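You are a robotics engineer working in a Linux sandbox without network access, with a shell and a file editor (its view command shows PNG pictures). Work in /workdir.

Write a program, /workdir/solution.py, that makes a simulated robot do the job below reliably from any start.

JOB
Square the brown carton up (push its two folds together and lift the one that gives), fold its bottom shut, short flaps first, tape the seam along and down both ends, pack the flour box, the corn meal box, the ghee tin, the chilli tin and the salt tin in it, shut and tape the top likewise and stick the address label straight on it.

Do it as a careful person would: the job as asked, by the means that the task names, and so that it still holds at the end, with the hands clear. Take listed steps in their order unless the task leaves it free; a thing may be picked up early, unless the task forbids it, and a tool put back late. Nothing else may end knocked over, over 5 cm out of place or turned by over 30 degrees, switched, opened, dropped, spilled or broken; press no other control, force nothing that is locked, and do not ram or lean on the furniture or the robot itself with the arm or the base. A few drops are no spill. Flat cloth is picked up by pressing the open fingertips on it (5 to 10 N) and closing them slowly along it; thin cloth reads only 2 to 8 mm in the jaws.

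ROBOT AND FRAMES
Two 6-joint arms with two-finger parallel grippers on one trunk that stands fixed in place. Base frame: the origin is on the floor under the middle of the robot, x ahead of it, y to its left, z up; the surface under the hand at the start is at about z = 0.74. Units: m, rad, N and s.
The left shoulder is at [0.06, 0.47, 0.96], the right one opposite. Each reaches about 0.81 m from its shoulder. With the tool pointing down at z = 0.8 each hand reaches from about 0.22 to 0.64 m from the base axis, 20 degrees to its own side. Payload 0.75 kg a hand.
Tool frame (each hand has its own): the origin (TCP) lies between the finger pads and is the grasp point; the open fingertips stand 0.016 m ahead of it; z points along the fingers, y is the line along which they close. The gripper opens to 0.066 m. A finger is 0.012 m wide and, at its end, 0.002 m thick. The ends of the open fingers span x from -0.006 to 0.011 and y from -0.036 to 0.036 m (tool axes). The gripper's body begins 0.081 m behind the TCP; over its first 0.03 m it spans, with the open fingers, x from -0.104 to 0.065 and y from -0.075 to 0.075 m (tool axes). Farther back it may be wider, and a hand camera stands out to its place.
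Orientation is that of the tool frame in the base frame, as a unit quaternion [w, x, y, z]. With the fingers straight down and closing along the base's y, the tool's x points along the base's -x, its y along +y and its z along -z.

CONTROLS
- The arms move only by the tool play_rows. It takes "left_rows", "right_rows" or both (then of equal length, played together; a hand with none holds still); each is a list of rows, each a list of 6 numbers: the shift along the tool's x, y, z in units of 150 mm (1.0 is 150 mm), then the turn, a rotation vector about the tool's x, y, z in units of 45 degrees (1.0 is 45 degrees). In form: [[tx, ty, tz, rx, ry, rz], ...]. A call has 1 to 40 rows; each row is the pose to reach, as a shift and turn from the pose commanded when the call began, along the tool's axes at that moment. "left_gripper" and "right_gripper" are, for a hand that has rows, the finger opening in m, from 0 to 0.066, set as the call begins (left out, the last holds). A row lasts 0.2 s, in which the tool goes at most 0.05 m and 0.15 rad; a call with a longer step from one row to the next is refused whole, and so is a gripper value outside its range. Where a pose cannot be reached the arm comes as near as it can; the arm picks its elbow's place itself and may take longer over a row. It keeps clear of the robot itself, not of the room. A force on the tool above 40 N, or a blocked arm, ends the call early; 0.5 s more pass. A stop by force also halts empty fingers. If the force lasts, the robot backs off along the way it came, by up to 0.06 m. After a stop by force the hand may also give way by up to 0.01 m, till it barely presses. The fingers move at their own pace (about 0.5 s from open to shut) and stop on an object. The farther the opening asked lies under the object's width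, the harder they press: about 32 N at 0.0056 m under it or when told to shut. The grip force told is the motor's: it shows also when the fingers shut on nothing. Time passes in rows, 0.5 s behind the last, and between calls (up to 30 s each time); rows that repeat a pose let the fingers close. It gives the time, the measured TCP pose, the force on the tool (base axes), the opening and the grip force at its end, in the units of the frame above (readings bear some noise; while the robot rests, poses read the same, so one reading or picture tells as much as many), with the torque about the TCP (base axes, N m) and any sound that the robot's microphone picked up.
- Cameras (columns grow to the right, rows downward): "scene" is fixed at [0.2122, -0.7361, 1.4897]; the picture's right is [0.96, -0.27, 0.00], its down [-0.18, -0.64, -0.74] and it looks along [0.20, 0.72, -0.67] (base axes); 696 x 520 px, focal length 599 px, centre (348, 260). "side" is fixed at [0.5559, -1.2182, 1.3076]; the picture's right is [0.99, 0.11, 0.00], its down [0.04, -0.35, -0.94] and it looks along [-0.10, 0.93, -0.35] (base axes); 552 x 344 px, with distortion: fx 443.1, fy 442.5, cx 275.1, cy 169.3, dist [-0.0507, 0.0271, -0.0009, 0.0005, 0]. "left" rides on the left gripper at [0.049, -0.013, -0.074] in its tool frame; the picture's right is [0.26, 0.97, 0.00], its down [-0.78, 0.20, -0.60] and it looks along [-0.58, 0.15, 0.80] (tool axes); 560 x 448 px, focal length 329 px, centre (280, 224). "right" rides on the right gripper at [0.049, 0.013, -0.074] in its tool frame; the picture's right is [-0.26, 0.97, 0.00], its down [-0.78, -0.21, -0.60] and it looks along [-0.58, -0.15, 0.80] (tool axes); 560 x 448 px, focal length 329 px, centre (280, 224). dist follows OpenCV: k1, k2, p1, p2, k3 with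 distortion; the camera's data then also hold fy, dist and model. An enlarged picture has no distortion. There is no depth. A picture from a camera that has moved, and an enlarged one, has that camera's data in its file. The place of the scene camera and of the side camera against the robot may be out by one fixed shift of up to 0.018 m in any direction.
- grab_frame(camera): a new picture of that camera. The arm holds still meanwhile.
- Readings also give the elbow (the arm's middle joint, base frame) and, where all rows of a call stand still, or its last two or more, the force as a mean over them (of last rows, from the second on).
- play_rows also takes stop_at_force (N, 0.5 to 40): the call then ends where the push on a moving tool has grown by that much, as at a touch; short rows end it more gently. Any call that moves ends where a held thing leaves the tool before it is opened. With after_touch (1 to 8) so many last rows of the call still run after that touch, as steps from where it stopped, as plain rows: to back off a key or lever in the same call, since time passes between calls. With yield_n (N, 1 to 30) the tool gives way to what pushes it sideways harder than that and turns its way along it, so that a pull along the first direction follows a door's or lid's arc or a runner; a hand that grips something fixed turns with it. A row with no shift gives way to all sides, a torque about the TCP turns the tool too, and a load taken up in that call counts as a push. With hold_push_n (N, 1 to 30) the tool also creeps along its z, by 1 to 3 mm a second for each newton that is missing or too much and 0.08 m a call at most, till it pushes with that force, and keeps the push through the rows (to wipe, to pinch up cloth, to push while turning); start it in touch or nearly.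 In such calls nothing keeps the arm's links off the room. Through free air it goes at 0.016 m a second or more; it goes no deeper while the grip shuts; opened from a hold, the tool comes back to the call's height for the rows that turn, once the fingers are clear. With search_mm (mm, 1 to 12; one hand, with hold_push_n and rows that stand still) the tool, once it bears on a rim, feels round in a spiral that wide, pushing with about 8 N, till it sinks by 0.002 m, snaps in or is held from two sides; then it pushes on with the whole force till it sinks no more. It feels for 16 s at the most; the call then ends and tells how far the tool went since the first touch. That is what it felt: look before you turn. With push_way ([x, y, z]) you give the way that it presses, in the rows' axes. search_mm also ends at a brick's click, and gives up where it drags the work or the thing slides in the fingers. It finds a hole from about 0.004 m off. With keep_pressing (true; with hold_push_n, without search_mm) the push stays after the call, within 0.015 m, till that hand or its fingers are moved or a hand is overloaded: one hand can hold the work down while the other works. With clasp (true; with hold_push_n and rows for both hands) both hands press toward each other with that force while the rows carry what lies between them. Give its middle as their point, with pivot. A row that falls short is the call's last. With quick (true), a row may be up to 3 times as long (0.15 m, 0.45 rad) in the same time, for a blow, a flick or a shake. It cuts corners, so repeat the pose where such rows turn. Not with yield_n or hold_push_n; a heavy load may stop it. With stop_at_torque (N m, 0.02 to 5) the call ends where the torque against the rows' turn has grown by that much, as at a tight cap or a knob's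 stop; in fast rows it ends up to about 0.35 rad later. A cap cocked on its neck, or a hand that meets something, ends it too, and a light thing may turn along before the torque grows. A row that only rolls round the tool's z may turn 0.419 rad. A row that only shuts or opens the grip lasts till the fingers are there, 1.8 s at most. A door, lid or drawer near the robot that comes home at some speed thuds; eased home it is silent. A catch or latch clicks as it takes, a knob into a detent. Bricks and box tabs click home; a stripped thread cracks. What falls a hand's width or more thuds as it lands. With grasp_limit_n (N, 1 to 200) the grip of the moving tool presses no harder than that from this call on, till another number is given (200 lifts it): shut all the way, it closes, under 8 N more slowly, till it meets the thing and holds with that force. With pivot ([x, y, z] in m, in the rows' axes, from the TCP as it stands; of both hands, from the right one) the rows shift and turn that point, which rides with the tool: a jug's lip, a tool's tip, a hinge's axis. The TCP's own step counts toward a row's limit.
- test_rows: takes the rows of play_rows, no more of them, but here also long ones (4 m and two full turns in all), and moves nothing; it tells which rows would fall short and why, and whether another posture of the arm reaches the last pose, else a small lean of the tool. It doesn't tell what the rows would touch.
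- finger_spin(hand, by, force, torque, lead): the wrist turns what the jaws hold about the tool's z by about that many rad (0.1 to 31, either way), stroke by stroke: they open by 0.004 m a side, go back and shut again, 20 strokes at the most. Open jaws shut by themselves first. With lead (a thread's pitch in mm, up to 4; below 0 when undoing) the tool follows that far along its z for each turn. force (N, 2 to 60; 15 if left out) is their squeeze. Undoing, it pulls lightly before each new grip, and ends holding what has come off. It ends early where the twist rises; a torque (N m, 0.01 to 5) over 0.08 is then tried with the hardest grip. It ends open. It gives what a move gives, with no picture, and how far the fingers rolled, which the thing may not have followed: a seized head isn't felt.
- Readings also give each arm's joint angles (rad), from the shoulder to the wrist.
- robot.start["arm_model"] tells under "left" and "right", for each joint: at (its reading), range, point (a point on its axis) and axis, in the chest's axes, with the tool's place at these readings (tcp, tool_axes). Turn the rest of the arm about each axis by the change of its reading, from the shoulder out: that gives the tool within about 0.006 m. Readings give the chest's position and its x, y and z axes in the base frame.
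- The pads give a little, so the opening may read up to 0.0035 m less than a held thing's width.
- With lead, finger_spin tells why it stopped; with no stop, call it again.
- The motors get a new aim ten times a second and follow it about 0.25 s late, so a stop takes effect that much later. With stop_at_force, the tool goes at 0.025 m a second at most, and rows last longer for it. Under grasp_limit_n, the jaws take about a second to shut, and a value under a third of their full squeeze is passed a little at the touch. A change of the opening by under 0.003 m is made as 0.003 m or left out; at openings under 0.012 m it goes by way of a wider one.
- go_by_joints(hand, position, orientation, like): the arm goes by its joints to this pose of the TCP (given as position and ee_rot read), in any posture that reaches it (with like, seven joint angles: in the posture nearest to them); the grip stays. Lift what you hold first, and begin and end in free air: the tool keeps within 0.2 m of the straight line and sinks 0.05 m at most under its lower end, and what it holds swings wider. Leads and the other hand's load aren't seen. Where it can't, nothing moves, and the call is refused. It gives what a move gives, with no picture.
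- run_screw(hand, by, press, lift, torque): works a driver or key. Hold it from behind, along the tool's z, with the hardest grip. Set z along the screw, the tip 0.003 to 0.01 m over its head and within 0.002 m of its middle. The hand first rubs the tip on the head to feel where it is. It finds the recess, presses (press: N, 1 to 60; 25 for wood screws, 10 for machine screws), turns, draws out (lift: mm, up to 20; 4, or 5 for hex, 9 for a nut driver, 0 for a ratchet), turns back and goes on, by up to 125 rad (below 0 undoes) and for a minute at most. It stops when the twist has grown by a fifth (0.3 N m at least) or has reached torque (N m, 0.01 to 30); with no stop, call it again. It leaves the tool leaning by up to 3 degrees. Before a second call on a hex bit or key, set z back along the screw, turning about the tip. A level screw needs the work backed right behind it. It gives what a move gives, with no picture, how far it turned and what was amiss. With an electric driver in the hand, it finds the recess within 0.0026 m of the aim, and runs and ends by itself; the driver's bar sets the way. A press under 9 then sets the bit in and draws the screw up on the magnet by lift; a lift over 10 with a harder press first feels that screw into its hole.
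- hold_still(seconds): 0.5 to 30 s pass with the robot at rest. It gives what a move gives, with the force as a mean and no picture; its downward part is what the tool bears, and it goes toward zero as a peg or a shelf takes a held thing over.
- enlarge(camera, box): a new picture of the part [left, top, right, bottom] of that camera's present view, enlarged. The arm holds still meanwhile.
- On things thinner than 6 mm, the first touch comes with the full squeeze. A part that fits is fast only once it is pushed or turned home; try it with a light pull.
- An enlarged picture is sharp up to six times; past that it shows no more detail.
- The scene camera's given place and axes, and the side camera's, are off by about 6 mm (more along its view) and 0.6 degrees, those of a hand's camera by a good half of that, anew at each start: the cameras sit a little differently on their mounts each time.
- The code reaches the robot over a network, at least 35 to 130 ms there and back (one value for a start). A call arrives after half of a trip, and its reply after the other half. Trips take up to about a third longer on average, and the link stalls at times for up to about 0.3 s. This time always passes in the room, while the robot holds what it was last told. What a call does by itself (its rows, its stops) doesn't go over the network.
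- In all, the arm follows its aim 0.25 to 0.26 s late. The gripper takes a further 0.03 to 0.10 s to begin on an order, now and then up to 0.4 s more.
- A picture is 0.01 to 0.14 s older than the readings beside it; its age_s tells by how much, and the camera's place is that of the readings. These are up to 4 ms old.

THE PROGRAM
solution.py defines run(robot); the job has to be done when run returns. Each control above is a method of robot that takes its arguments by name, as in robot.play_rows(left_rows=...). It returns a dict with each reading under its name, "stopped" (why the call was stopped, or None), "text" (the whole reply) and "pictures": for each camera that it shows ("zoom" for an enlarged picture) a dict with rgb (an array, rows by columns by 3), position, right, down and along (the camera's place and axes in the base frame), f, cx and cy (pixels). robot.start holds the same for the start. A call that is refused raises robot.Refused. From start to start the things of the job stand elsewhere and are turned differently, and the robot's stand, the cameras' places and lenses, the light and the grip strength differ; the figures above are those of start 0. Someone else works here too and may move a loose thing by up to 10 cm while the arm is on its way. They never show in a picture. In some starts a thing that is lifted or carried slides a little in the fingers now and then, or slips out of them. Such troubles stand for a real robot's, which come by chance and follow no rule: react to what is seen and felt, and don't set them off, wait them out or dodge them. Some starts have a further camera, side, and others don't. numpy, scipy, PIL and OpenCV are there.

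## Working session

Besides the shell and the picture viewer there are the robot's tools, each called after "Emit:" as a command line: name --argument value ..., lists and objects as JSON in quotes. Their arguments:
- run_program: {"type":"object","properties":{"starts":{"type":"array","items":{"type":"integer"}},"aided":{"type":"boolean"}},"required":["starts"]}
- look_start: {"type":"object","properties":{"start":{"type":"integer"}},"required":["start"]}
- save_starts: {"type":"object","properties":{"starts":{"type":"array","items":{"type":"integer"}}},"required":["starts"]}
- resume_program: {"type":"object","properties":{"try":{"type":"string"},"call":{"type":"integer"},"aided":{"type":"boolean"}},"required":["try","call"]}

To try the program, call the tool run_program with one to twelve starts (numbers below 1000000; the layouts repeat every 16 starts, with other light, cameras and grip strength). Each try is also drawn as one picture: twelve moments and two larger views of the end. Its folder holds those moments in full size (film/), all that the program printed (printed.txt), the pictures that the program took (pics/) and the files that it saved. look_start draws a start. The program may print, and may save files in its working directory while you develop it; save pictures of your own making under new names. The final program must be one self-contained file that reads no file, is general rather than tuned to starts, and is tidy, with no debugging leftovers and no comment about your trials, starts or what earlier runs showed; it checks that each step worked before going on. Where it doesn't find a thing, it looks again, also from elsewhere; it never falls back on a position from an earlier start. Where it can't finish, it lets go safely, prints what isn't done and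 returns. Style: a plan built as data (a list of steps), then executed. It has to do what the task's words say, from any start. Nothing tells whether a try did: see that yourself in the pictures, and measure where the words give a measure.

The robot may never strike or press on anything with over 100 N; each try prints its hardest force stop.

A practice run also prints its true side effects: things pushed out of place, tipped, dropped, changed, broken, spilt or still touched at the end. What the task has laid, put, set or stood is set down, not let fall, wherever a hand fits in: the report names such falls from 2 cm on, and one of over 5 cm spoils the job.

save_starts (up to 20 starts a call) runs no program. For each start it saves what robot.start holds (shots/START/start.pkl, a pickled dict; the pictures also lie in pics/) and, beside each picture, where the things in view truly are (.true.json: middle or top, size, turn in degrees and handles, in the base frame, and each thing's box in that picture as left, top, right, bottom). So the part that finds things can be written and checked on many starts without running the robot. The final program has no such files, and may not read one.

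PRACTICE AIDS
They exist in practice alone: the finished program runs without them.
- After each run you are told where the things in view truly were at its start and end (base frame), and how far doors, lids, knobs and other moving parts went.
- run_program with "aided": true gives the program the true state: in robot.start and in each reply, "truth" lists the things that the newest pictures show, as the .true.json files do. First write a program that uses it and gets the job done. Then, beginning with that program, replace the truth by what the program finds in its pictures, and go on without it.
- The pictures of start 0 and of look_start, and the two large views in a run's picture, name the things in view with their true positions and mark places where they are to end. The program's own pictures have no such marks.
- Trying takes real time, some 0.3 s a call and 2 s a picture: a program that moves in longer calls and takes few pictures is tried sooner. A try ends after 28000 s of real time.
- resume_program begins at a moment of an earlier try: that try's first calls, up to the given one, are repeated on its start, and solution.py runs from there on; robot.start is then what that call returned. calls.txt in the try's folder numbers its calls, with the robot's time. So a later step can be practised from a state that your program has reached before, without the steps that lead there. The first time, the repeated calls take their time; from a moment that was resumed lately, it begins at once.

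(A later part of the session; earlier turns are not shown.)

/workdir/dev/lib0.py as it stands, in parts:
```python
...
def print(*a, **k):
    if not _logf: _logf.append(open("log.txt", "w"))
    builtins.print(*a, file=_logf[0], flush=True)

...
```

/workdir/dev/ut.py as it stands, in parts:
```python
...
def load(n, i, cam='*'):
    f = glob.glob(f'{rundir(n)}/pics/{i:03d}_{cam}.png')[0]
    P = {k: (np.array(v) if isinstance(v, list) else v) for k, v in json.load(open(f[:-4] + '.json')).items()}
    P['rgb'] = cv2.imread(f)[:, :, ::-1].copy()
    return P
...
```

View /tmp/m.png

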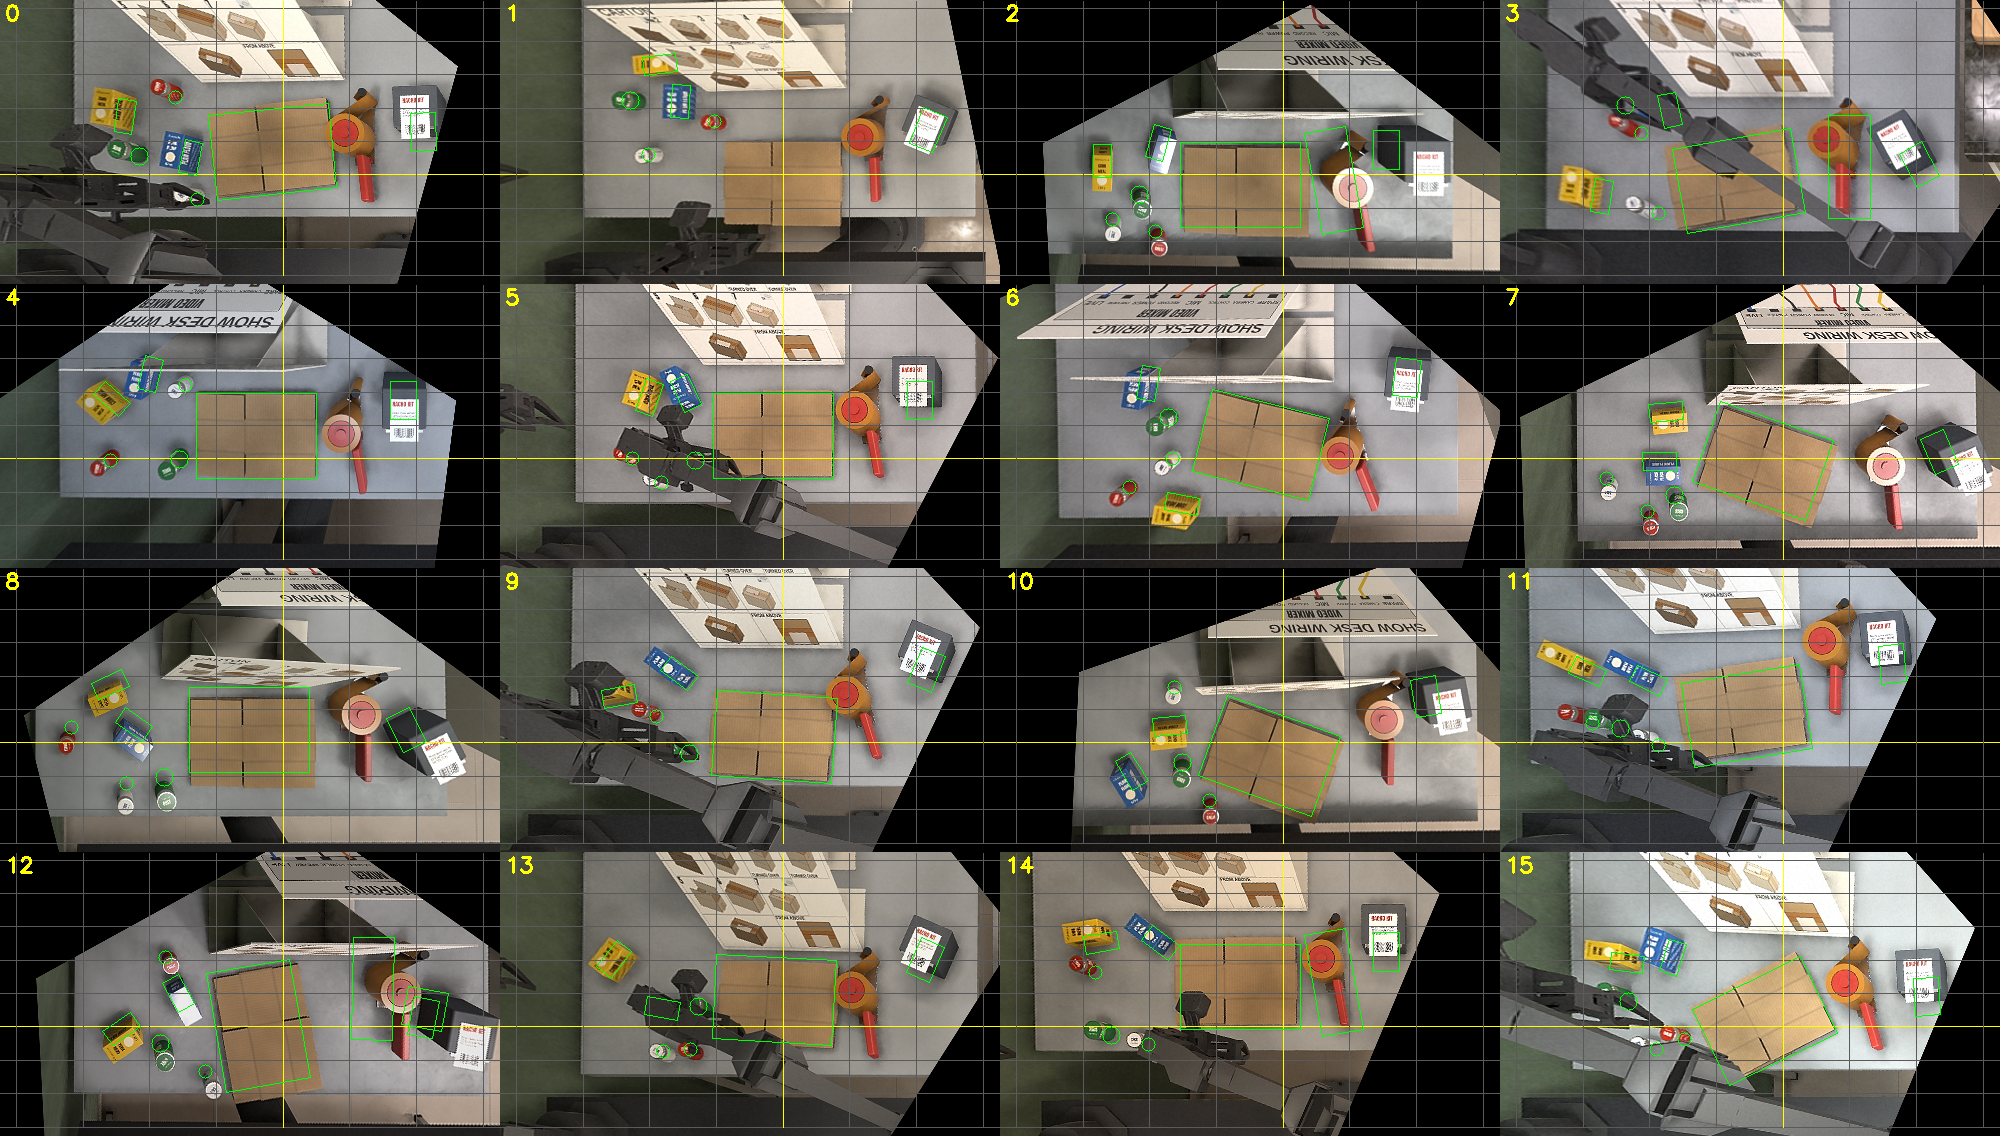

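```bash
cd /workdir; ls; ls dev; wc -l dev/*.py; cat dev/lib0.py
```

```text
__pycache__
dev
pics
runs
shots
solution.py
start0
e1.py
e2.py
e3.py
e4.py
e5.py
e6.py
e7.py
e8.py
fit1.py
fit2.py
fit3.py
fit4.py
lg
lib0.py
lib1.py
mk.sh
mont.py
topv.py
ut.py
   23 dev/e1.py
   19 dev/e2.py
   28 dev/e3.py
   31 dev/e4.py
   27 dev/e5.py
   45 dev/e6.py
   37 dev/e7.py
   10 dev/e8.py
   21 dev/fit1.py
   14 dev/fit2.py
   18 dev/fit3.py
   21 dev/fit4.py
  270 dev/lib0.py
   54 dev/lib1.py
   31 dev/mont.py
   22 dev/topv.py
   28 dev/ut.py
  699 total
import math, json, pickle
import numpy as np
import cv2
from scipy.spatial.transform import Rotation as Rot
np.set_printoptions(precision=4, suppress=True, linewidth=200)
TABLE = 0.74
UP = np.array([0., 0., 1.])
rad = math.radians
deg = math.degrees

def unit(v):
    v = np.asarray(v, float)
    return v / np.linalg.norm(v)

def rotm(axis, angle):
    return Rot.from_rotvec(unit(axis) * angle).as_matrix()

def pose(p, R=None):
    T = np.eye(4)
    T[:3, 3] = p
    if R is not None:
        T[:3, :3] = R
    return T

def inv(T):
    return pose(-T[:3, :3].T @ T[:3, 3], T[:3, :3].T)

def at(T, p):
    return np.asarray(p, float) @ T[:3, :3].T + T[:3, 3]

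def axes(z, y=None, x=None):
    z = unit(z)
    if y is not None:
        y = unit(np.asarray(y, float) - z * np.dot(y, z))
        return np.column_stack([np.cross(y, z), y, z])
    x = unit(np.asarray(x, float) - z * np.dot(x, z))
    return np.column_stack([x, np.cross(z, x), z])

def shifted(T, d):
    return pose(T[:3, 3] + np.asarray(d, float), T[:3, :3])

def rotvec(R):
    return Rot.from_matrix(R).as_rotvec()

def blend(A, B, s):
    return pose(A[:3, 3] + s * (B[:3, 3] - A[:3, 3]),
                A[:3, :3] @ Rot.from_rotvec(s * rotvec(A[:3, :3].T @ B[:3, :3])).as_matrix())

def apart(A, B):
    return np.linalg.norm(A[:3, 3] - B[:3, 3]), np.linalg.norm(rotvec(A[:3, :3].T @ B[:3, :3]))

def from_quat(p, q):
    return pose(p, Rot.from_quat([q[1], q[2], q[3], q[0]]).as_matrix())

def quat(T):
    x, y, z, w = Rot.from_matrix(T[:3, :3]).as_quat()
    return [float(w), float(x), float(y), float(z)]

def rod(a, t):
    K = np.array([[0, -a[2], a[1]], [a[2], 0, -a[0]], [-a[1], a[0], 0]])
    return np.eye(3) + math.sin(t) * K + (1 - math.cos(t)) * K @ K

class Kin:
    def __init__(self, model, chest):
        use = [0, 1, 3, 4, 5, 6]
        self.q0 = np.array(model["at"])[use]
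        self.lim = np.array(model["range"])[use]
        self.pt = np.array(model["point"])[use] + chest
        self.ax = np.array([unit(model["axis"][i]) for i in use])
        R = np.array(model["tool_axes"]).T
        self.T0 = pose(np.array(model["tcp"]) + chest, axes(R[:, 2], y=R[:, 1]))

    def fk(self, q):
        R, t = np.eye(3), np.zeros(3)
        pts, axs = [], []
        for i in range(6):
            pts.append(R @ self.pt[i] + t)
            axs.append(R @ self.ax[i])
            Ri = rod(self.ax[i], q[i] - self.q0[i])
            t = t + R @ (self.pt[i] - Ri @ self.pt[i])
            R = R @ Ri
        return pose(t, R) @ self.T0, np.array(pts), np.array(axs)

    def ik(self, T, q, n=40):
        q = np.array(q, float)
        for _ in range(n):
            F, pts, axs = self.fk(q)
            e = np.r_[T[:3, 3] - F[:3, 3], 0.2 * rotvec(T[:3, :3] @ F[:3, :3].T)]
            if np.linalg.norm(e) < 1e-4:
                break
            J = np.vstack([np.cross(axs, F[:3, 3] - pts).T, 0.2 * axs.T])
            d = J.T @ np.linalg.solve(J @ J.T + 1e-4 * np.eye(6), e)
            q = np.clip(q + d * min(1, 0.4 / np.abs(d).max()), self.lim[:, 0], self.lim[:, 1])
        return q, np.linalg.norm(e)

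CAM = {"left": pose([0.049, -0.013, -0.074], axes([-0.58, 0.15, 0.80], x=[0.26, 0.97, 0])),
       "right": pose([0.049, 0.013, -0.074], axes([-0.58, -0.15, 0.80], x=[-0.26, 0.97, 0]))}

class Arm:
    def __init__(self, name, start):
        self.name = name
        self.kin = Kin(start["arm_model"][name], np.array(start["chest position"])) if "arm_model" in start else None
        self.read(start)
        self.cmd = self.T.copy()

    def read(self, r):
        n = self.name
        self.T = from_quat(r[n + "_position"], r[n + "_ee_rot"])
        self.q = np.array(r[n + "_joint angles"])[[0, 1, 3, 4, 5, 6]]
        self.F = np.array(r[n + "_contact_force"])
        self.M = np.array(r[n + "_torque"])
        self.gap = r[n + "_finger_gap"]
        self.gf = r[n + "_gripper_force"]

    @property
    def p(self):
        return self.T[:3, 3]

class Bot:
    def __init__(self, robot):
        self.robot = robot
        self.L, self.R = Arm("left", robot.start), Arm("right", robot.start)
        self.arms = {"left": self.L, "right": self.R}
        self.last = robot.start
        self.verbose = True

    def took(self, r):
        self.last = r
        if "left_position" in r:
            self.L.read(r); self.R.read(r)
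        return r

    def show(self, tag=""):
        for a in (self.L, self.R):
            e = a.T[:3, 3] - a.cmd[:3, 3]
            print(f"{tag} t={self.last.get('clock')} {a.name[0]} p={a.p} err={np.round(e*1000,1)} rot={np.round(np.degrees(rotvec(a.T[:3,:3]@a.cmd[:3,:3].T)),1)} F={a.F} gap={a.gap} gf={a.gf} q={np.round(a.q,2)}")
        if self.last.get("stopped"): print("  STOP", self.last["stopped"])
        for k in self.last:
            if k not in ("stopped","text","clock","truth","pictures","chest position","chest axes","arm_model") and not k.startswith(("left_","right_")) and "joints allow" not in k:
                print("  NOTE", k, self.last[k])

    def move(self, left=None, right=None, step=0.03, turn=0.12, lg=None, rg=None, rest=0, **opts):
        ways = {}
        for n, w in (("left", left), ("right", right)):
            if w is not None:
                ways[n] = [w] if isinstance(w, np.ndarray) else list(w)
        for n, g in (("left", lg), ("right", rg)):
            if g is not None and n not in ways:
                ways[n] = [self.arms[n].cmd]
        m = max(len(w) for w in ways.values())
        for n in ways:
            ways[n] = [self.arms[n].cmd] + ways[n] + [ways[n][-1]] * (m - len(ways[n]))
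        rows = {n: [] for n in ways}
        for i in range(m):
            k = max(max(1, math.ceil(apart(w[i], w[i + 1])[0] / step), math.ceil(apart(w[i], w[i + 1])[1] / turn)) for w in ways.values())
            for n, w in ways.items():
                rows[n] += [blend(w[i], w[i + 1], (j + 1) / k) for j in range(k)]
        for n in rows:
            rows[n] += [rows[n][-1]] * rest
        total = len(next(iter(rows.values())))
        for i in range(0, total, 40):
            kw = dict(opts)
            for n in rows:
                Ci = inv(self.arms[n].cmd)
                rel = [Ci @ T for T in rows[n][i:i + 40]]
                kw[n + "_rows"] = [[float(v) for v in np.r_[D[:3, 3] / 0.15, rotvec(D[:3, :3]) / (math.pi / 4)]] for D in rel]
            if i == 0:
                if lg is not None: kw["left_gripper"] = float(lg)
                if rg is not None: kw["right_gripper"] = float(rg)
            r = self.took(self.robot.play_rows(**kw))
            for n in rows:
                a = self.arms[n]
                a.cmd = a.T.copy() if r["stopped"] else rows[n][i:i + 40][-1]
            if r["stopped"]:
                break
        if self.verbose: self.show("mv")
        return r

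    def joints(self, name, T, like=None):
        kw = {}
        if like is not None:
            kw["like"] = [float(v) for v in (like[0], like[1], 0, *like[2:])]
        r = self.took(self.robot.go_by_joints(hand=name, position=[float(v) for v in T[:3, 3]], orientation=quat(T), **kw))
        self.arms[name].cmd = T.copy()
        if self.verbose: self.show("gj")
        return r

    def pic(self, cam, box=None):
        r = self.robot.grab_frame(camera=cam) if box is None else self.robot.enlarge(camera=cam, box=[int(v) for v in box])
        if "truth" in r: self.truth = {t["name"]: t for t in r["truth"]}
        return r["pictures"][cam if box is None else "zoom"]

def look_pose(name, eye, target, down):
    z = unit(np.array(target, float) - eye)
    return pose(eye, axes(z, y=down)) @ inv(CAM[name])

def proj(P, p):
    d = np.asarray(p) - P["position"]
    return np.stack([P["cx"] + P["f"] * (d @ P["right"]) / (d @ P["along"]), P["cy"] + P["f"] * (d @ P["down"]) / (d @ P["along"])], -1)

FIXED = {}
def zoom(b, cam, p, r):
    if cam not in FIXED:
        FIXED[cam] = b.robot.start["pictures"].get(cam) or b.pic(cam)
    P = FIXED[cam]
    u = proj(P, p); k = P["f"] * r / ((np.asarray(p) - P["position"]) @ P["along"])
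    H, W = P["rgb"].shape[:2]
    return b.pic(cam, [max(0,u[0] - k * W / H), max(0,u[1] - k), min(W,u[0] + k * W / H), min(H,u[1] + k)])

def carton_state(b, gun=False):
    T = {t["name"]: t for t in b.last.get("truth", [])}
    out = []
    for n, t in T.items():
        if n == "brown carton": out.append(f"C {t['centre']} yaw {t['yaw']} tilt {t['tilt']}")
        elif "carton" in n and "now" in t: out.append("".join(w[0] for w in n.split()[2:]).replace("b", "B", 1 if "back" in n else 0) + f"={t['now']:.0f}")
        elif "gun" in n and gun: out.append(f"G {t['centre']} yaw {t['yaw']} tilt {t['tilt']} h {t['handles'][0]}")
    print("   ", " ".join(sorted(out)))
    return T

def tip(p, R):
    """TCP pose whose fingertips stand at p."""
    return pose(np.asarray(p, float) - 0.016 * R[:, 2], R)

import builtins, traceback
LOG = []
_logf = []
def print(*a, **k):
    if not _logf: _logf.append(open("log.txt", "w"))
    builtins.print(*a, file=_logf[0], flush=True)

def brief(b, tag="", arms="LR"):
    s = tag
    for a in [getattr(b, c) for c in arms]:
        e = a.T[:3, 3] - a.cmd[:3, 3]
        s += f" {a.name[0].upper()} p={np.round(a.p*1000).astype(int)} e={np.round(e*1000).astype(int)} F={np.round(a.F).astype(int)} g={a.gap*1000:.1f}"
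    print(s.replace("[ ", "[").replace("  ", " ").replace("  ", " "), b.last.get("stopped") or "")
    for k in b.last:
        if k not in ("stopped","text","clock","truth","pictures","chest position","chest axes","arm_model") and not k.startswith(("left_","right_")) and "joints allow" not in k and "times" not in k:
            print("  NOTE", k, b.last[k])

def run(robot):
    b = Bot(robot); b.verbose = False
    orig = b.show
    mv = b.move
    def move(*a, **k):
        r = mv(*a, **k)
        LOG.append(({n: (x.cmd.copy(), x.T.copy(), x.q.copy(), x.F.copy(), x.M.copy()) for n, x in b.arms.items()}, r.get("truth"), r["stopped"]))
        return r
    b.move = move
    try:
        main(b)
    except Exception:
        print(traceback.format_exc()); builtins.print("EXC", traceback.format_exc()[-300:])
    pickle.dump(LOG, open("calls.pkl", "wb"))

def flat(p, yaw):
    return pose(p, rotm(UP, yaw))
ROLLER = np.array([0.141, -0.050, 0.0])
def gun_at(p, phi, lead=np.array([-1., 0, 0])):
    """gun pose with the roller's middle at p, handle leaning by phi toward lead"""
    x = -math.cos(phi) * UP - math.sin(phi) * lead
    y = -math.cos(phi) * lead + math.sin(phi) * UP
    R = np.column_stack([x, y, np.cross(x, y)])
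    return pose(np.asarray(p) - R @ ROLLER, R)
def gun_in_hand(b, H):
    T = {t["name"]: t for t in b.last.get("truth", [])}.get("red tape gun")
    if T is None: print("   gun unseen"); return
    G = b.R.T @ inv(H)
    d = G[:3, :3].T @ (np.array(T["centre"]) - G[:3, 3]); e = G[:3, :3].T @ (np.array(T["handles"][0]) - at(G, [-0.0937, -0.0167, 0]))
    print("   gun off: centre", np.round(d * 1000), "handle", np.round(e * 1000), "tilt", T["tilt"], "expected", round(deg(math.acos(G[2, 2]))), "foot", T["foot_top_z"][0], "gap", b.R.gap, "gf", b.R.gf, "M", b.R.M)
```

```bash
cd /workdir; cat dev/lib1.py dev/e6.py dev/e7.py dev/e4.py; cat dev/mk.sh dev/lg
```

```text
def truth(b):
    return {t["name"]: t for t in b.last.get("truth", [])}

def state(b, tag=""):
    T = truth(b)
    out = []
    for n, t in T.items():
        if n == "brown carton": out.append(f"C{np.round(np.array(t['centre'])*1000).astype(int).tolist()} y{t['yaw']:.0f} t{t['tilt']}")
        elif "carton" in n and "now" in t:
            w = n.split()[2:]
            out.append((w[0][0].upper() + ("" if w[1] == "wall" else w[1][0])) + f"={t['now']:.0f}")
    print("   ", tag, " ".join(sorted(out)))
    return T

def sync(b):
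    for n, a in b.arms.items():
        b.joints(n, a.T.copy(), like=a.q)

def ok(a, Ts, q=None):
    q = a.q if q is None else q
    bad = []
    for i, T in enumerate([Ts] if isinstance(Ts, np.ndarray) else Ts):
        q, e = a.kin.ik(T, q)
        if e > 1e-3: bad.append((i, round(e, 3)))
    if bad: print("UNREACH", a.name, bad, np.round(q, 2))
    return q

KP = np.array([65., 300, 300, 30, 80, 13])
def lean(a, T, f, point=None):
    """The pose to command so that the tool, held at T, pushes with the force f."""
    q, _ = a.kin.ik(T, a.q)
    F, pts, axs = a.kin.fk(q)
    p = at(T, [0, 0, 0.016]) if point is None else point
    dq = (np.cross(axs, p - pts) @ np.asarray(f, float)) / KP
    G = a.kin.fk(q + dq)[0]
    return pose(T[:3, 3] + G[:3, 3] - F[:3, 3], G[:3, :3] @ F[:3, :3].T @ T[:3, :3])
def tips(a):
    return at(a.T, [0, 0, 0.016])
def mm(v):
    return np.round(np.asarray(v) * 1000).astype(int).tolist()

def wall(b):
    T = truth(b); w = [T[n]["now"] for n in ("brown carton left wall", "brown carton right wall") if n in T]
    return w[0] if w else None

def frame(b):
    c = truth(b)["brown carton"]; o = np.array(c["centre"]); o[2] = TABLE; yaw = rad(c["yaw"])
    ex = np.array([math.cos(yaw), math.sin(yaw), 0])
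    return o, ex, np.cross(UP, ex)

def tilted(t, toward, x):
    return axes(-UP * math.cos(rad(t)) + toward * math.sin(rad(t)), x=x)

def open_up(b):
    o, ex, ey = frame(b)
    L = lambda d, z=0.002: tip(o + (-0.107 + d) * ex + z * UP, tilted(26, ex, -ey))
    def R(th, d, z=0.0):
        a = rad(th)
        return tip(o + (0.105 + 0.15 * math.cos(a) + 0.006 - d) * ex + (z + 0.15 * math.sin(a)) * UP, tilted(np.interp(th, [25, 70], [9, 30]), -ex, ex))
    b.move(left=[L(-0.012, 0.06)], right=[R(0, -0.014, 0.06)], lg=0, rg=0.04)
    b.move(left=L(-0.012), right=R(0, -0.014, 0.0), step=0.012)
    b.move(left=[L(0), lean(b.L, L(0), 12 * ex)], right=[R(0, 0), lean(b.R, R(0, 0), -9 * ex)], step=0.008)
    print("eL", mm(b.L.p - L(0)[:3, 3]), "eR", mm(b.R.p - R(0, 0)[:3, 3])); brief(b, "push")
    for th, f, d in ((8, 14, 0.012), (16, 16, 0.018), (24, 14, 0.016), (32, 8, 0.010), (45, 4, 0.005), (58, 2, 0), (72, 2, 0)):
        b.move(left=lean(b.L, L(0), min(f, 12) * ex), right=lean(b.R, R(th, d, np.interp(th, [25, 70], [0, -0.012])), -f * ex), step=0.007)
        print(th, "wall", wall(b), "tilt", truth(b)["brown carton"]["tilt"], "tips", mm(tips(b.L) - o), mm(tips(b.R) - o), "D", mm(np.linalg.norm(tips(b.L) - tips(b.R))), "F", round(np.linalg.norm(b.L.F)), round(np.linalg.norm(b.R.F)), b.last["stopped"])
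    b.move(right=[R(th, -0.004, -0.01) for th in (60, 45, 30, 20)] + [R(20, -0.02, 0), R(20, -0.02, 0.1)], left=L(-0.005), step=0.012); state(b)

def square(b):
    o, ex, ey = frame(b); th0 = wall(b)
    w = 0.05
    shift = lambda th: 0.15 * (math.cos(rad(th0)) - math.cos(rad(min(th, 90)))) * 0.95
    def left(th, d, z=0.003):
        return tip(o + (shift(th) - 0.107 + d) * ex + z * UP, tilted(np.clip(th - 45, 26, 45), ex, -ey))
    def right(th, d, lift=0.0):
        t = np.interp(th, [20, 60], [28, 36]); a = rad(th)
        E = o + (0.105 + shift(th)) * ex + 0.004 * UP + (0.153 - d) * (math.cos(a) * ex + math.sin(a) * UP)
        low = E - w * math.sin(rad(t)) * (UP + ex / math.tan(max(a, rad(90 - t)))) * np.interp(th, [20, 60], [0.7, 1])
        return tip(low + w / 2 * (math.sin(rad(t)) * UP - math.cos(rad(t)) * ex) + lift * UP, tilted(t, -ex, -ey))
    b.move(right=[right(th0, -0.03, 0.08), right(th0, -0.03)], left=left(th0, 0), rg=w, step=0.015)
    b.move(right=right(th0, 0.005), left=left(th0, 0.005), step=0.008); brief(b, "V"); state(b)
    zoom(b, "scene", o + 0.12 * ex + 0.05 * UP, 0.2)
    for ths in (np.linspace(th0, 55, 4)[1:], [65, 78, 90]):
        b.move(left=[left(th, 0.008) for th in ths], right=[right(th, 0.008) for th in ths], step=0.008); brief(b, f"th{ths[-1]}"); state(b)
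    zoom(b, "scene", o + 0.12 * ex + 0.05 * UP, 0.2)
    b.move(left=[shifted(b.L.cmd, -0.03 * ex + 0.04 * UP), shifted(b.L.cmd, -0.12 * ex + 0.16 * UP)]); brief(b, "left off"); state(b)
    for top in (115, 130, 140):
        b.move(right=[right(th, 0.008) for th in np.linspace(90, top, 5)], step=0.008); brief(b, f"th{top}", "R"); state(b)
        b.move(right=[right(th, 0.0) for th in np.linspace(top, 90, 5)], step=0.008); brief(b, f"back", "R"); state(b)
        b.move(right=[right(75, -0.01)], step=0.008); state(b, "free")
    b.move(right=b.R.cmd @ pose([0, 0, -0.07]), step=0.01); brief(b, "off", "R"); state(b)
    zoom(b, "scene", o + 0.12 * ex + 0.05 * UP, 0.2)
    b.took(b.robot.hold_still(seconds=10)); state(b)

def main(b):
    sync(b)
    open_up(b)
    if wall(b) > 10: square(b)
def waist(a):
    q, _ = a.kin.ik(a.cmd, a.q)
    return abs(q[0] - a.q[0]) * 65 / (a.p[0] - 0.06)

def trial(b, kl, tl, kr, tr, zr):
    o, ex, ey = frame(b)
    RL = tilted(tl, ex, {"w": -ex, "W": ex, "t": -ey}[kl])
    RR = tilted(tr, -ex, {"w": ex, "W": -ex, "t": -ey}[kr])
    L = lambda d, z=0.002: tip(o + (-0.110 + d) * ex + z * UP, RL)
    R = lambda d, z=zr: tip(o + (0.260 - d) * ex + z * UP, RR)
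    b.move(left=[L(-0.012, 0.04), L(-0.012)], right=[R(-0.012, 0.04), R(-0.012)], lg=0 if kl == "t" else 0.04, rg=0 if kr == "t" else 0.04, step=0.015)
    h = lambda a: (tips(a)[2] - TABLE) * 1000
    s = f"{kl}{tl} {kr}{tr} z{zr} h0={h(b.L):.0f},{h(b.R):.0f}"
    b.move(left=[L(0), lean(b.L, L(0), 5 * ex)], right=[R(0), lean(b.R, R(0), -5 * ex - 2 * UP)], step=0.008)
    s += f" h1={h(b.L):.0f},{h(b.R):.0f} t{truth(b)['brown carton']['tilt']}"
    for f, z in ((9, 0.015), (9, 0.03), (12, 0.03), (15, 0.03), (18, 0.03)):
        d = -(b.R.p - R(0)[:3, 3]) @ ex
        if d > 0.035: s += " OVER"; break
        b.move(left=lean(b.L, L(0), f * ex), right=lean(b.R, R(d, z), -f * ex), step=0.008)
        s += f" |{waist(b.L):.0f},{waist(b.R):.0f} h{h(b.R):.0f} t{truth(b)['brown carton']['tilt']} th{wall(b)}"
        if b.last["stopped"]: s += " STOP"; break
        if wall(b) > 6: break
    b.move(left=L(0), right=R(0, 0.01), step=0.01)
    b.move(left=[L(-0.012), L(-0.012, 0.04)], right=[R(-0.012, 0.01), R(-0.012, 0.04)], step=0.015)
    print(s, mm(frame(b)[0][:2]), truth(b)["brown carton"]["yaw"])

def main(b):
    sync(b)
    trial(b, "w", 14, "W", 5, .002)
    trial(b, "w", 14, "t", 8, .002)
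    trial(b, "w", 14, "w", 24, .002)
    trial(b, "w", 14, "w", 24, .006)
    trial(b, "w", 14, "t", 35, .008)
    trial(b, "w", 14, "w", 40, .003)
    trial(b, "t", 38, "W", 5, .002)
    trial(b, "w", 10, "W", 5, .002)
    trial(b, "w", 17, "W", 5, .002)
def main(b):
    robot = b.robot
    G = flat([0.506, -0.183, 0.769], rad(-1))
    be = rad(30)
    Rt = axes([math.sin(be), 0, -math.cos(be)], y=[0, 1, 0])
    H = tip([-0.040, -0.0167, -0.026], Rt)   # tool in gun frame
    T = G @ H
    b.move(right=shifted(T, 0.12 * UP), rg=0.05)
    b.move(right=T @ pose([0, 0, -0.05])); b.move(right=T, step=0.01); brief(b, "at", "R")
    b.move(rg=0.0, rest=5); brief(b, "shut", "R"); b.pic("right"); gun_in_hand(b, H)
    b.move(right=shifted(T, 0.12 * UP), step=0.015); brief(b, "lift", "R"); gun_in_hand(b, H)
    b.move(right=shifted(T, 0.25 * UP), step=0.02)
    be = rad(35)
    H = tip([-0.045, -0.0167, -0.026], axes([math.sin(be), 0, -math.cos(be)], y=[0, 1, 0]))
    RL = axes([0, -0.5, -1], x=[0, 1, 0])
    b.move(left=[tip([0.44, 0.2, 0.85], RL), tip([0.44, 0.2, 0.74], RL)], lg=0.03, step=0.02)
    W = lambda x, z, phi: gun_at([x, -0.03, z], rad(phi)) @ H
    b.move(right=W(0.46, 0.83, 10), step=0.02, turn=0.1); brief(b, "hang", "R");  gun_in_hand(b, H)
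    for z in (0.77, 0.75, 0.74):
        b.move(right=W(0.46, z, 10), step=0.005); brief(b, f"z{z}", "R"); gun_in_hand(b, H)
    zoom(b, "scene", [0.42, -0.03, 0.79], 0.1)
    for x in (0.44, 0.42, 0.39, 0.36):
        b.move(right=W(x, z, 10), step=0.006); brief(b, f"x{x}", "R"); gun_in_hand(b, H)
    zoom(b, "scene", [0.42, -0.03, 0.79], 0.1); zoom(b, "side", [0.42, -0.03, 0.79], 0.12)
    for phi in (-20, -35, -45, -55):
        b.move(right=W(x, z + 0.01, phi), step=0.01, turn=0.05); brief(b, f"phi{phi}", "R"); gun_in_hand(b, H)
    zoom(b, "side", [0.42, -0.03, 0.79], 0.12)
    b.move(right=W(x - 0.03, z + 0.05, phi), step=0.006); brief(b, f"off", "R"); gun_in_hand(b, H)
    zoom(b, "side", [0.42, -0.03, 0.79], 0.12)
    b.move(right=W(x - 0.03, z + 0.09, 0), step=0.01); brief(b, f"off", "R"); gun_in_hand(b, H)
    zoom(b, "scene", [0.42, -0.03, 0.79], 0.1); zoom(b, "side", [0.42, -0.03, 0.79], 0.12)
#!/bin/bash
cd /workdir/dev; cat "$@" > /workdir/solution.py; python3 -m py_compile /workdir/solution.py
#!/bin/bash
d=$(ls -d /workdir/runs/* | tail -${2:-1} | head -1); cut -c1-${1:-220} $d/log.txt
```

```bash
cd /workdir; ls shots/8/pics; python3 -c "
import json
d=json.load(open('shots/8/pics/'+[f for f in __import__('os').listdir('shots/8/pics') if 'scene.true' in f][0]))
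for t in d['things']: print(t)
"; cat dev/mont.py
```

```text
000_left.json
000_left.png
000_left.true.json
000_right.json
000_right.png
000_right.true.json
000_scene.json
000_scene.png
000_scene.true.json
000_side.json
000_side.png
000_side.true.json
{'name': 'brown carton', 'centre': [0.438, 0.176, 0.742], 'size': [0.21, 0.101, 0.004], 'yaw': -90.0, 'tilt': 0, 'foot_top_z': [0.74, 0.743], 'box': [311, 284, 422, 331]}
{'name': 'flour box', 'centre': [0.456, 0.448, 0.761], 'size': [0.054, 0.1, 0.042], 'yaw': -35.0, 'tilt': 0, 'foot_top_z': [0.74, 0.782], 'box': [463, 321, 533, 401]}
{'name': 'brown carton inside', 'top': [0.394, 0.176, 0.818], 'size': [0.198, 0.138], 'yaw': -90.0}
{'name': 'corn meal box', 'centre': [0.575, 0.519, 0.761], 'size': [0.054, 0.1, 0.042], 'yaw': 24.0, 'tilt': 0, 'foot_top_z': [0.74, 0.782], 'box': [465, 419, 547, 481]}
{'name': 'ghee tin', 'centre': [0.298, 0.356, 0.761], 'size': [0.054, 0.054, 0.042], 'yaw': -72.0, 'tilt': 0, 'foot_top_z': [0.74, 0.782], 'box': [470, 245, 506, 285]}
{'name': 'chilli tin', 'centre': [0.446, 0.635, 0.758], 'size': [0.046, 0.046, 0.036], 'yaw': -171.0, 'tilt': 0, 'foot_top_z': [0.74, 0.776], 'box': [600, 401, 642, 442]}
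{'name': 'salt tin', 'centre': [0.28, 0.47, 0.758], 'size': [0.046, 0.046, 0.036], 'yaw': 159.0, 'tilt': 0, 'foot_top_z': [0.74, 0.776], 'box': [539, 272, 573, 306]}
{'name': 'address label', 'centre': [0.438, -0.37, 0.815], 'size': [0.076, 0.114, 0.0], 'yaw': -64.0, 'tilt': 0, 'foot_top_z': [0.814, 0.816], 'box': [87, 110, 147, 151]}
{'name': 'brown carton back bottom flap', 'centre': [0.35, 0.026, 0.751], 'handles': [[0.32, -0.008, 0.751]], 'moves': 'turns', 'axis': [0.0, -1.0, 0.0], 'pivot': [0.388, 0.026, 0.751], 'now': 0.0, 'shut_open': [90.0, 0.0], 'box': [257, 175, 370, 244]}
{'name': 'brown carton right bottom flap', 'centre': [0.354, -0.004, 0.744], 'handles': [[0.324, 0.02, 0.744]], 'moves': 'turns', 'axis': [0.0, 1.0, -0.03], 'pivot': [0.392, -0.004, 0.744], 'now': -0.0, 'shut_open': [90.0, 0.0]}
{'name': 'brown carton front bottom flap', 'centre': [0.349, 0.176, 0.742], 'handles': [[0.32, 0.21, 0.742]], 'moves': 'turns', 'axis': [0.0, 1.0, 0.0], 'pivot': [0.388, 0.176, 0.742], 'now': 0.0, 'shut_open': [90.0, 0.0], 'box': [347, 221, 442, 286]}
{'name': 'brown carton back wall', 'centre': [0.439, 0.026, 0.751], 'moves': 'turns', 'axis': [-1.0, 0.0, 0.0], 'pivot': [0.439, -0.079, 0.749], 'now': 178.0, 'shut_open': [90.0, 0.0], 'box': [219, 198, 348, 285]}
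{'name': 'brown carton left bottom flap', 'centre': [0.353, 0.206, 0.748], 'handles': [[0.324, 0.182, 0.749]], 'moves': 'turns', 'axis': [0.0, -1.0, 0.03], 'pivot': [0.392, 0.206, 0.748], 'now': 0.0, 'shut_open': [90.0, 0.0], 'box': [348, 221, 441, 286]}
{'name': 'brown carton right wall', 'centre': [0.439, -0.004, 0.744], 'moves': 'turns', 'axis': [-1.0, 0.0, 0.0], 'pivot': [0.438, 0.071, 0.743], 'now': 2.0, 'shut_open': [90.0, 0.0]}
{'name': 'brown carton left wall', 'centre': [0.438, 0.206, 0.748], 'moves': 'turns', 'axis': [-1.0, 0.0, 0.0], 'pivot': [0.438, 0.131, 0.749], 'now': 2.0, 'shut_open': [90.0, 0.0], 'box': [315, 247, 421, 327]}
{'name': 'brown carton back top flap', 'centre': [0.527, 0.026, 0.751], 'handles': [[0.557, 0.026, 0.751]], 'moves': 'turns', 'axis': [0.0, 1.0, 0.0], 'pivot': [0.489, 0.026, 0.751], 'now': 0.0, 'shut_open': [90.0, 0.0], 'box': [191, 232, 312, 316]}
#!/usr/bin/env python3
"""mont.py RUN [-c cols] [-s scale] ids...  -> /tmp/m.png ; ids are picture numbers or ranges a-b, or f (film)"""
import sys, glob, cv2, numpy as np, os
a = sys.argv[1:]
run = a.pop(0)
runs = sorted(glob.glob('/workdir/runs/*'))
d = runs[-1] if run == 'l' else runs[int(run)] if run.startswith('-') else glob.glob(f'/workdir/runs/{int(run):03d}_*')[0]
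cols, s, out = 2, 1.0, '/tmp/m.png'
while a and a[0] in ('-c', '-s', '-o'):
    k, v = a.pop(0), a.pop(0)
    if k == '-c': cols = int(v)
    elif k == '-s': s = float(v)
    else: out = v
fs = []
for x in a or ['1-999']:
    if x == 'f': fs += sorted(glob.glob(d + '/film/*.png')); continue
    if not x[0].isdigit(): fs += sorted(glob.glob(d + '/' + x)); continue
    lo, hi = (x.split('-') + [x])[:2] if '-' in x else (x, x)
    for i in range(int(lo), int(hi) + 1):
        fs += sorted(glob.glob(f'{d}/pics/{i:03d}_*.png'))
ims = []
for f in fs:
    im = cv2.imread(f)
    if s != 1: im = cv2.resize(im, None, fx=s, fy=s, interpolation=cv2.INTER_AREA)
    cv2.putText(im, os.path.basename(f)[:-4], (4, 16), 0, 0.55, (0, 255, 255), 2)
    ims.append(im)
H, W = max(i.shape[0] for i in ims), max(i.shape[1] for i in ims)
M = np.zeros((H * ((len(ims) + cols - 1) // cols), W * min(cols, len(ims)), 3), np.uint8)
for k, im in enumerate(ims):
    M[k // cols * H:k // cols * H + im.shape[0], k % cols * W:k % cols * W + im.shape[1]] = im
cv2.imwrite(out, M); print(d, len(ims), M.shape)
```

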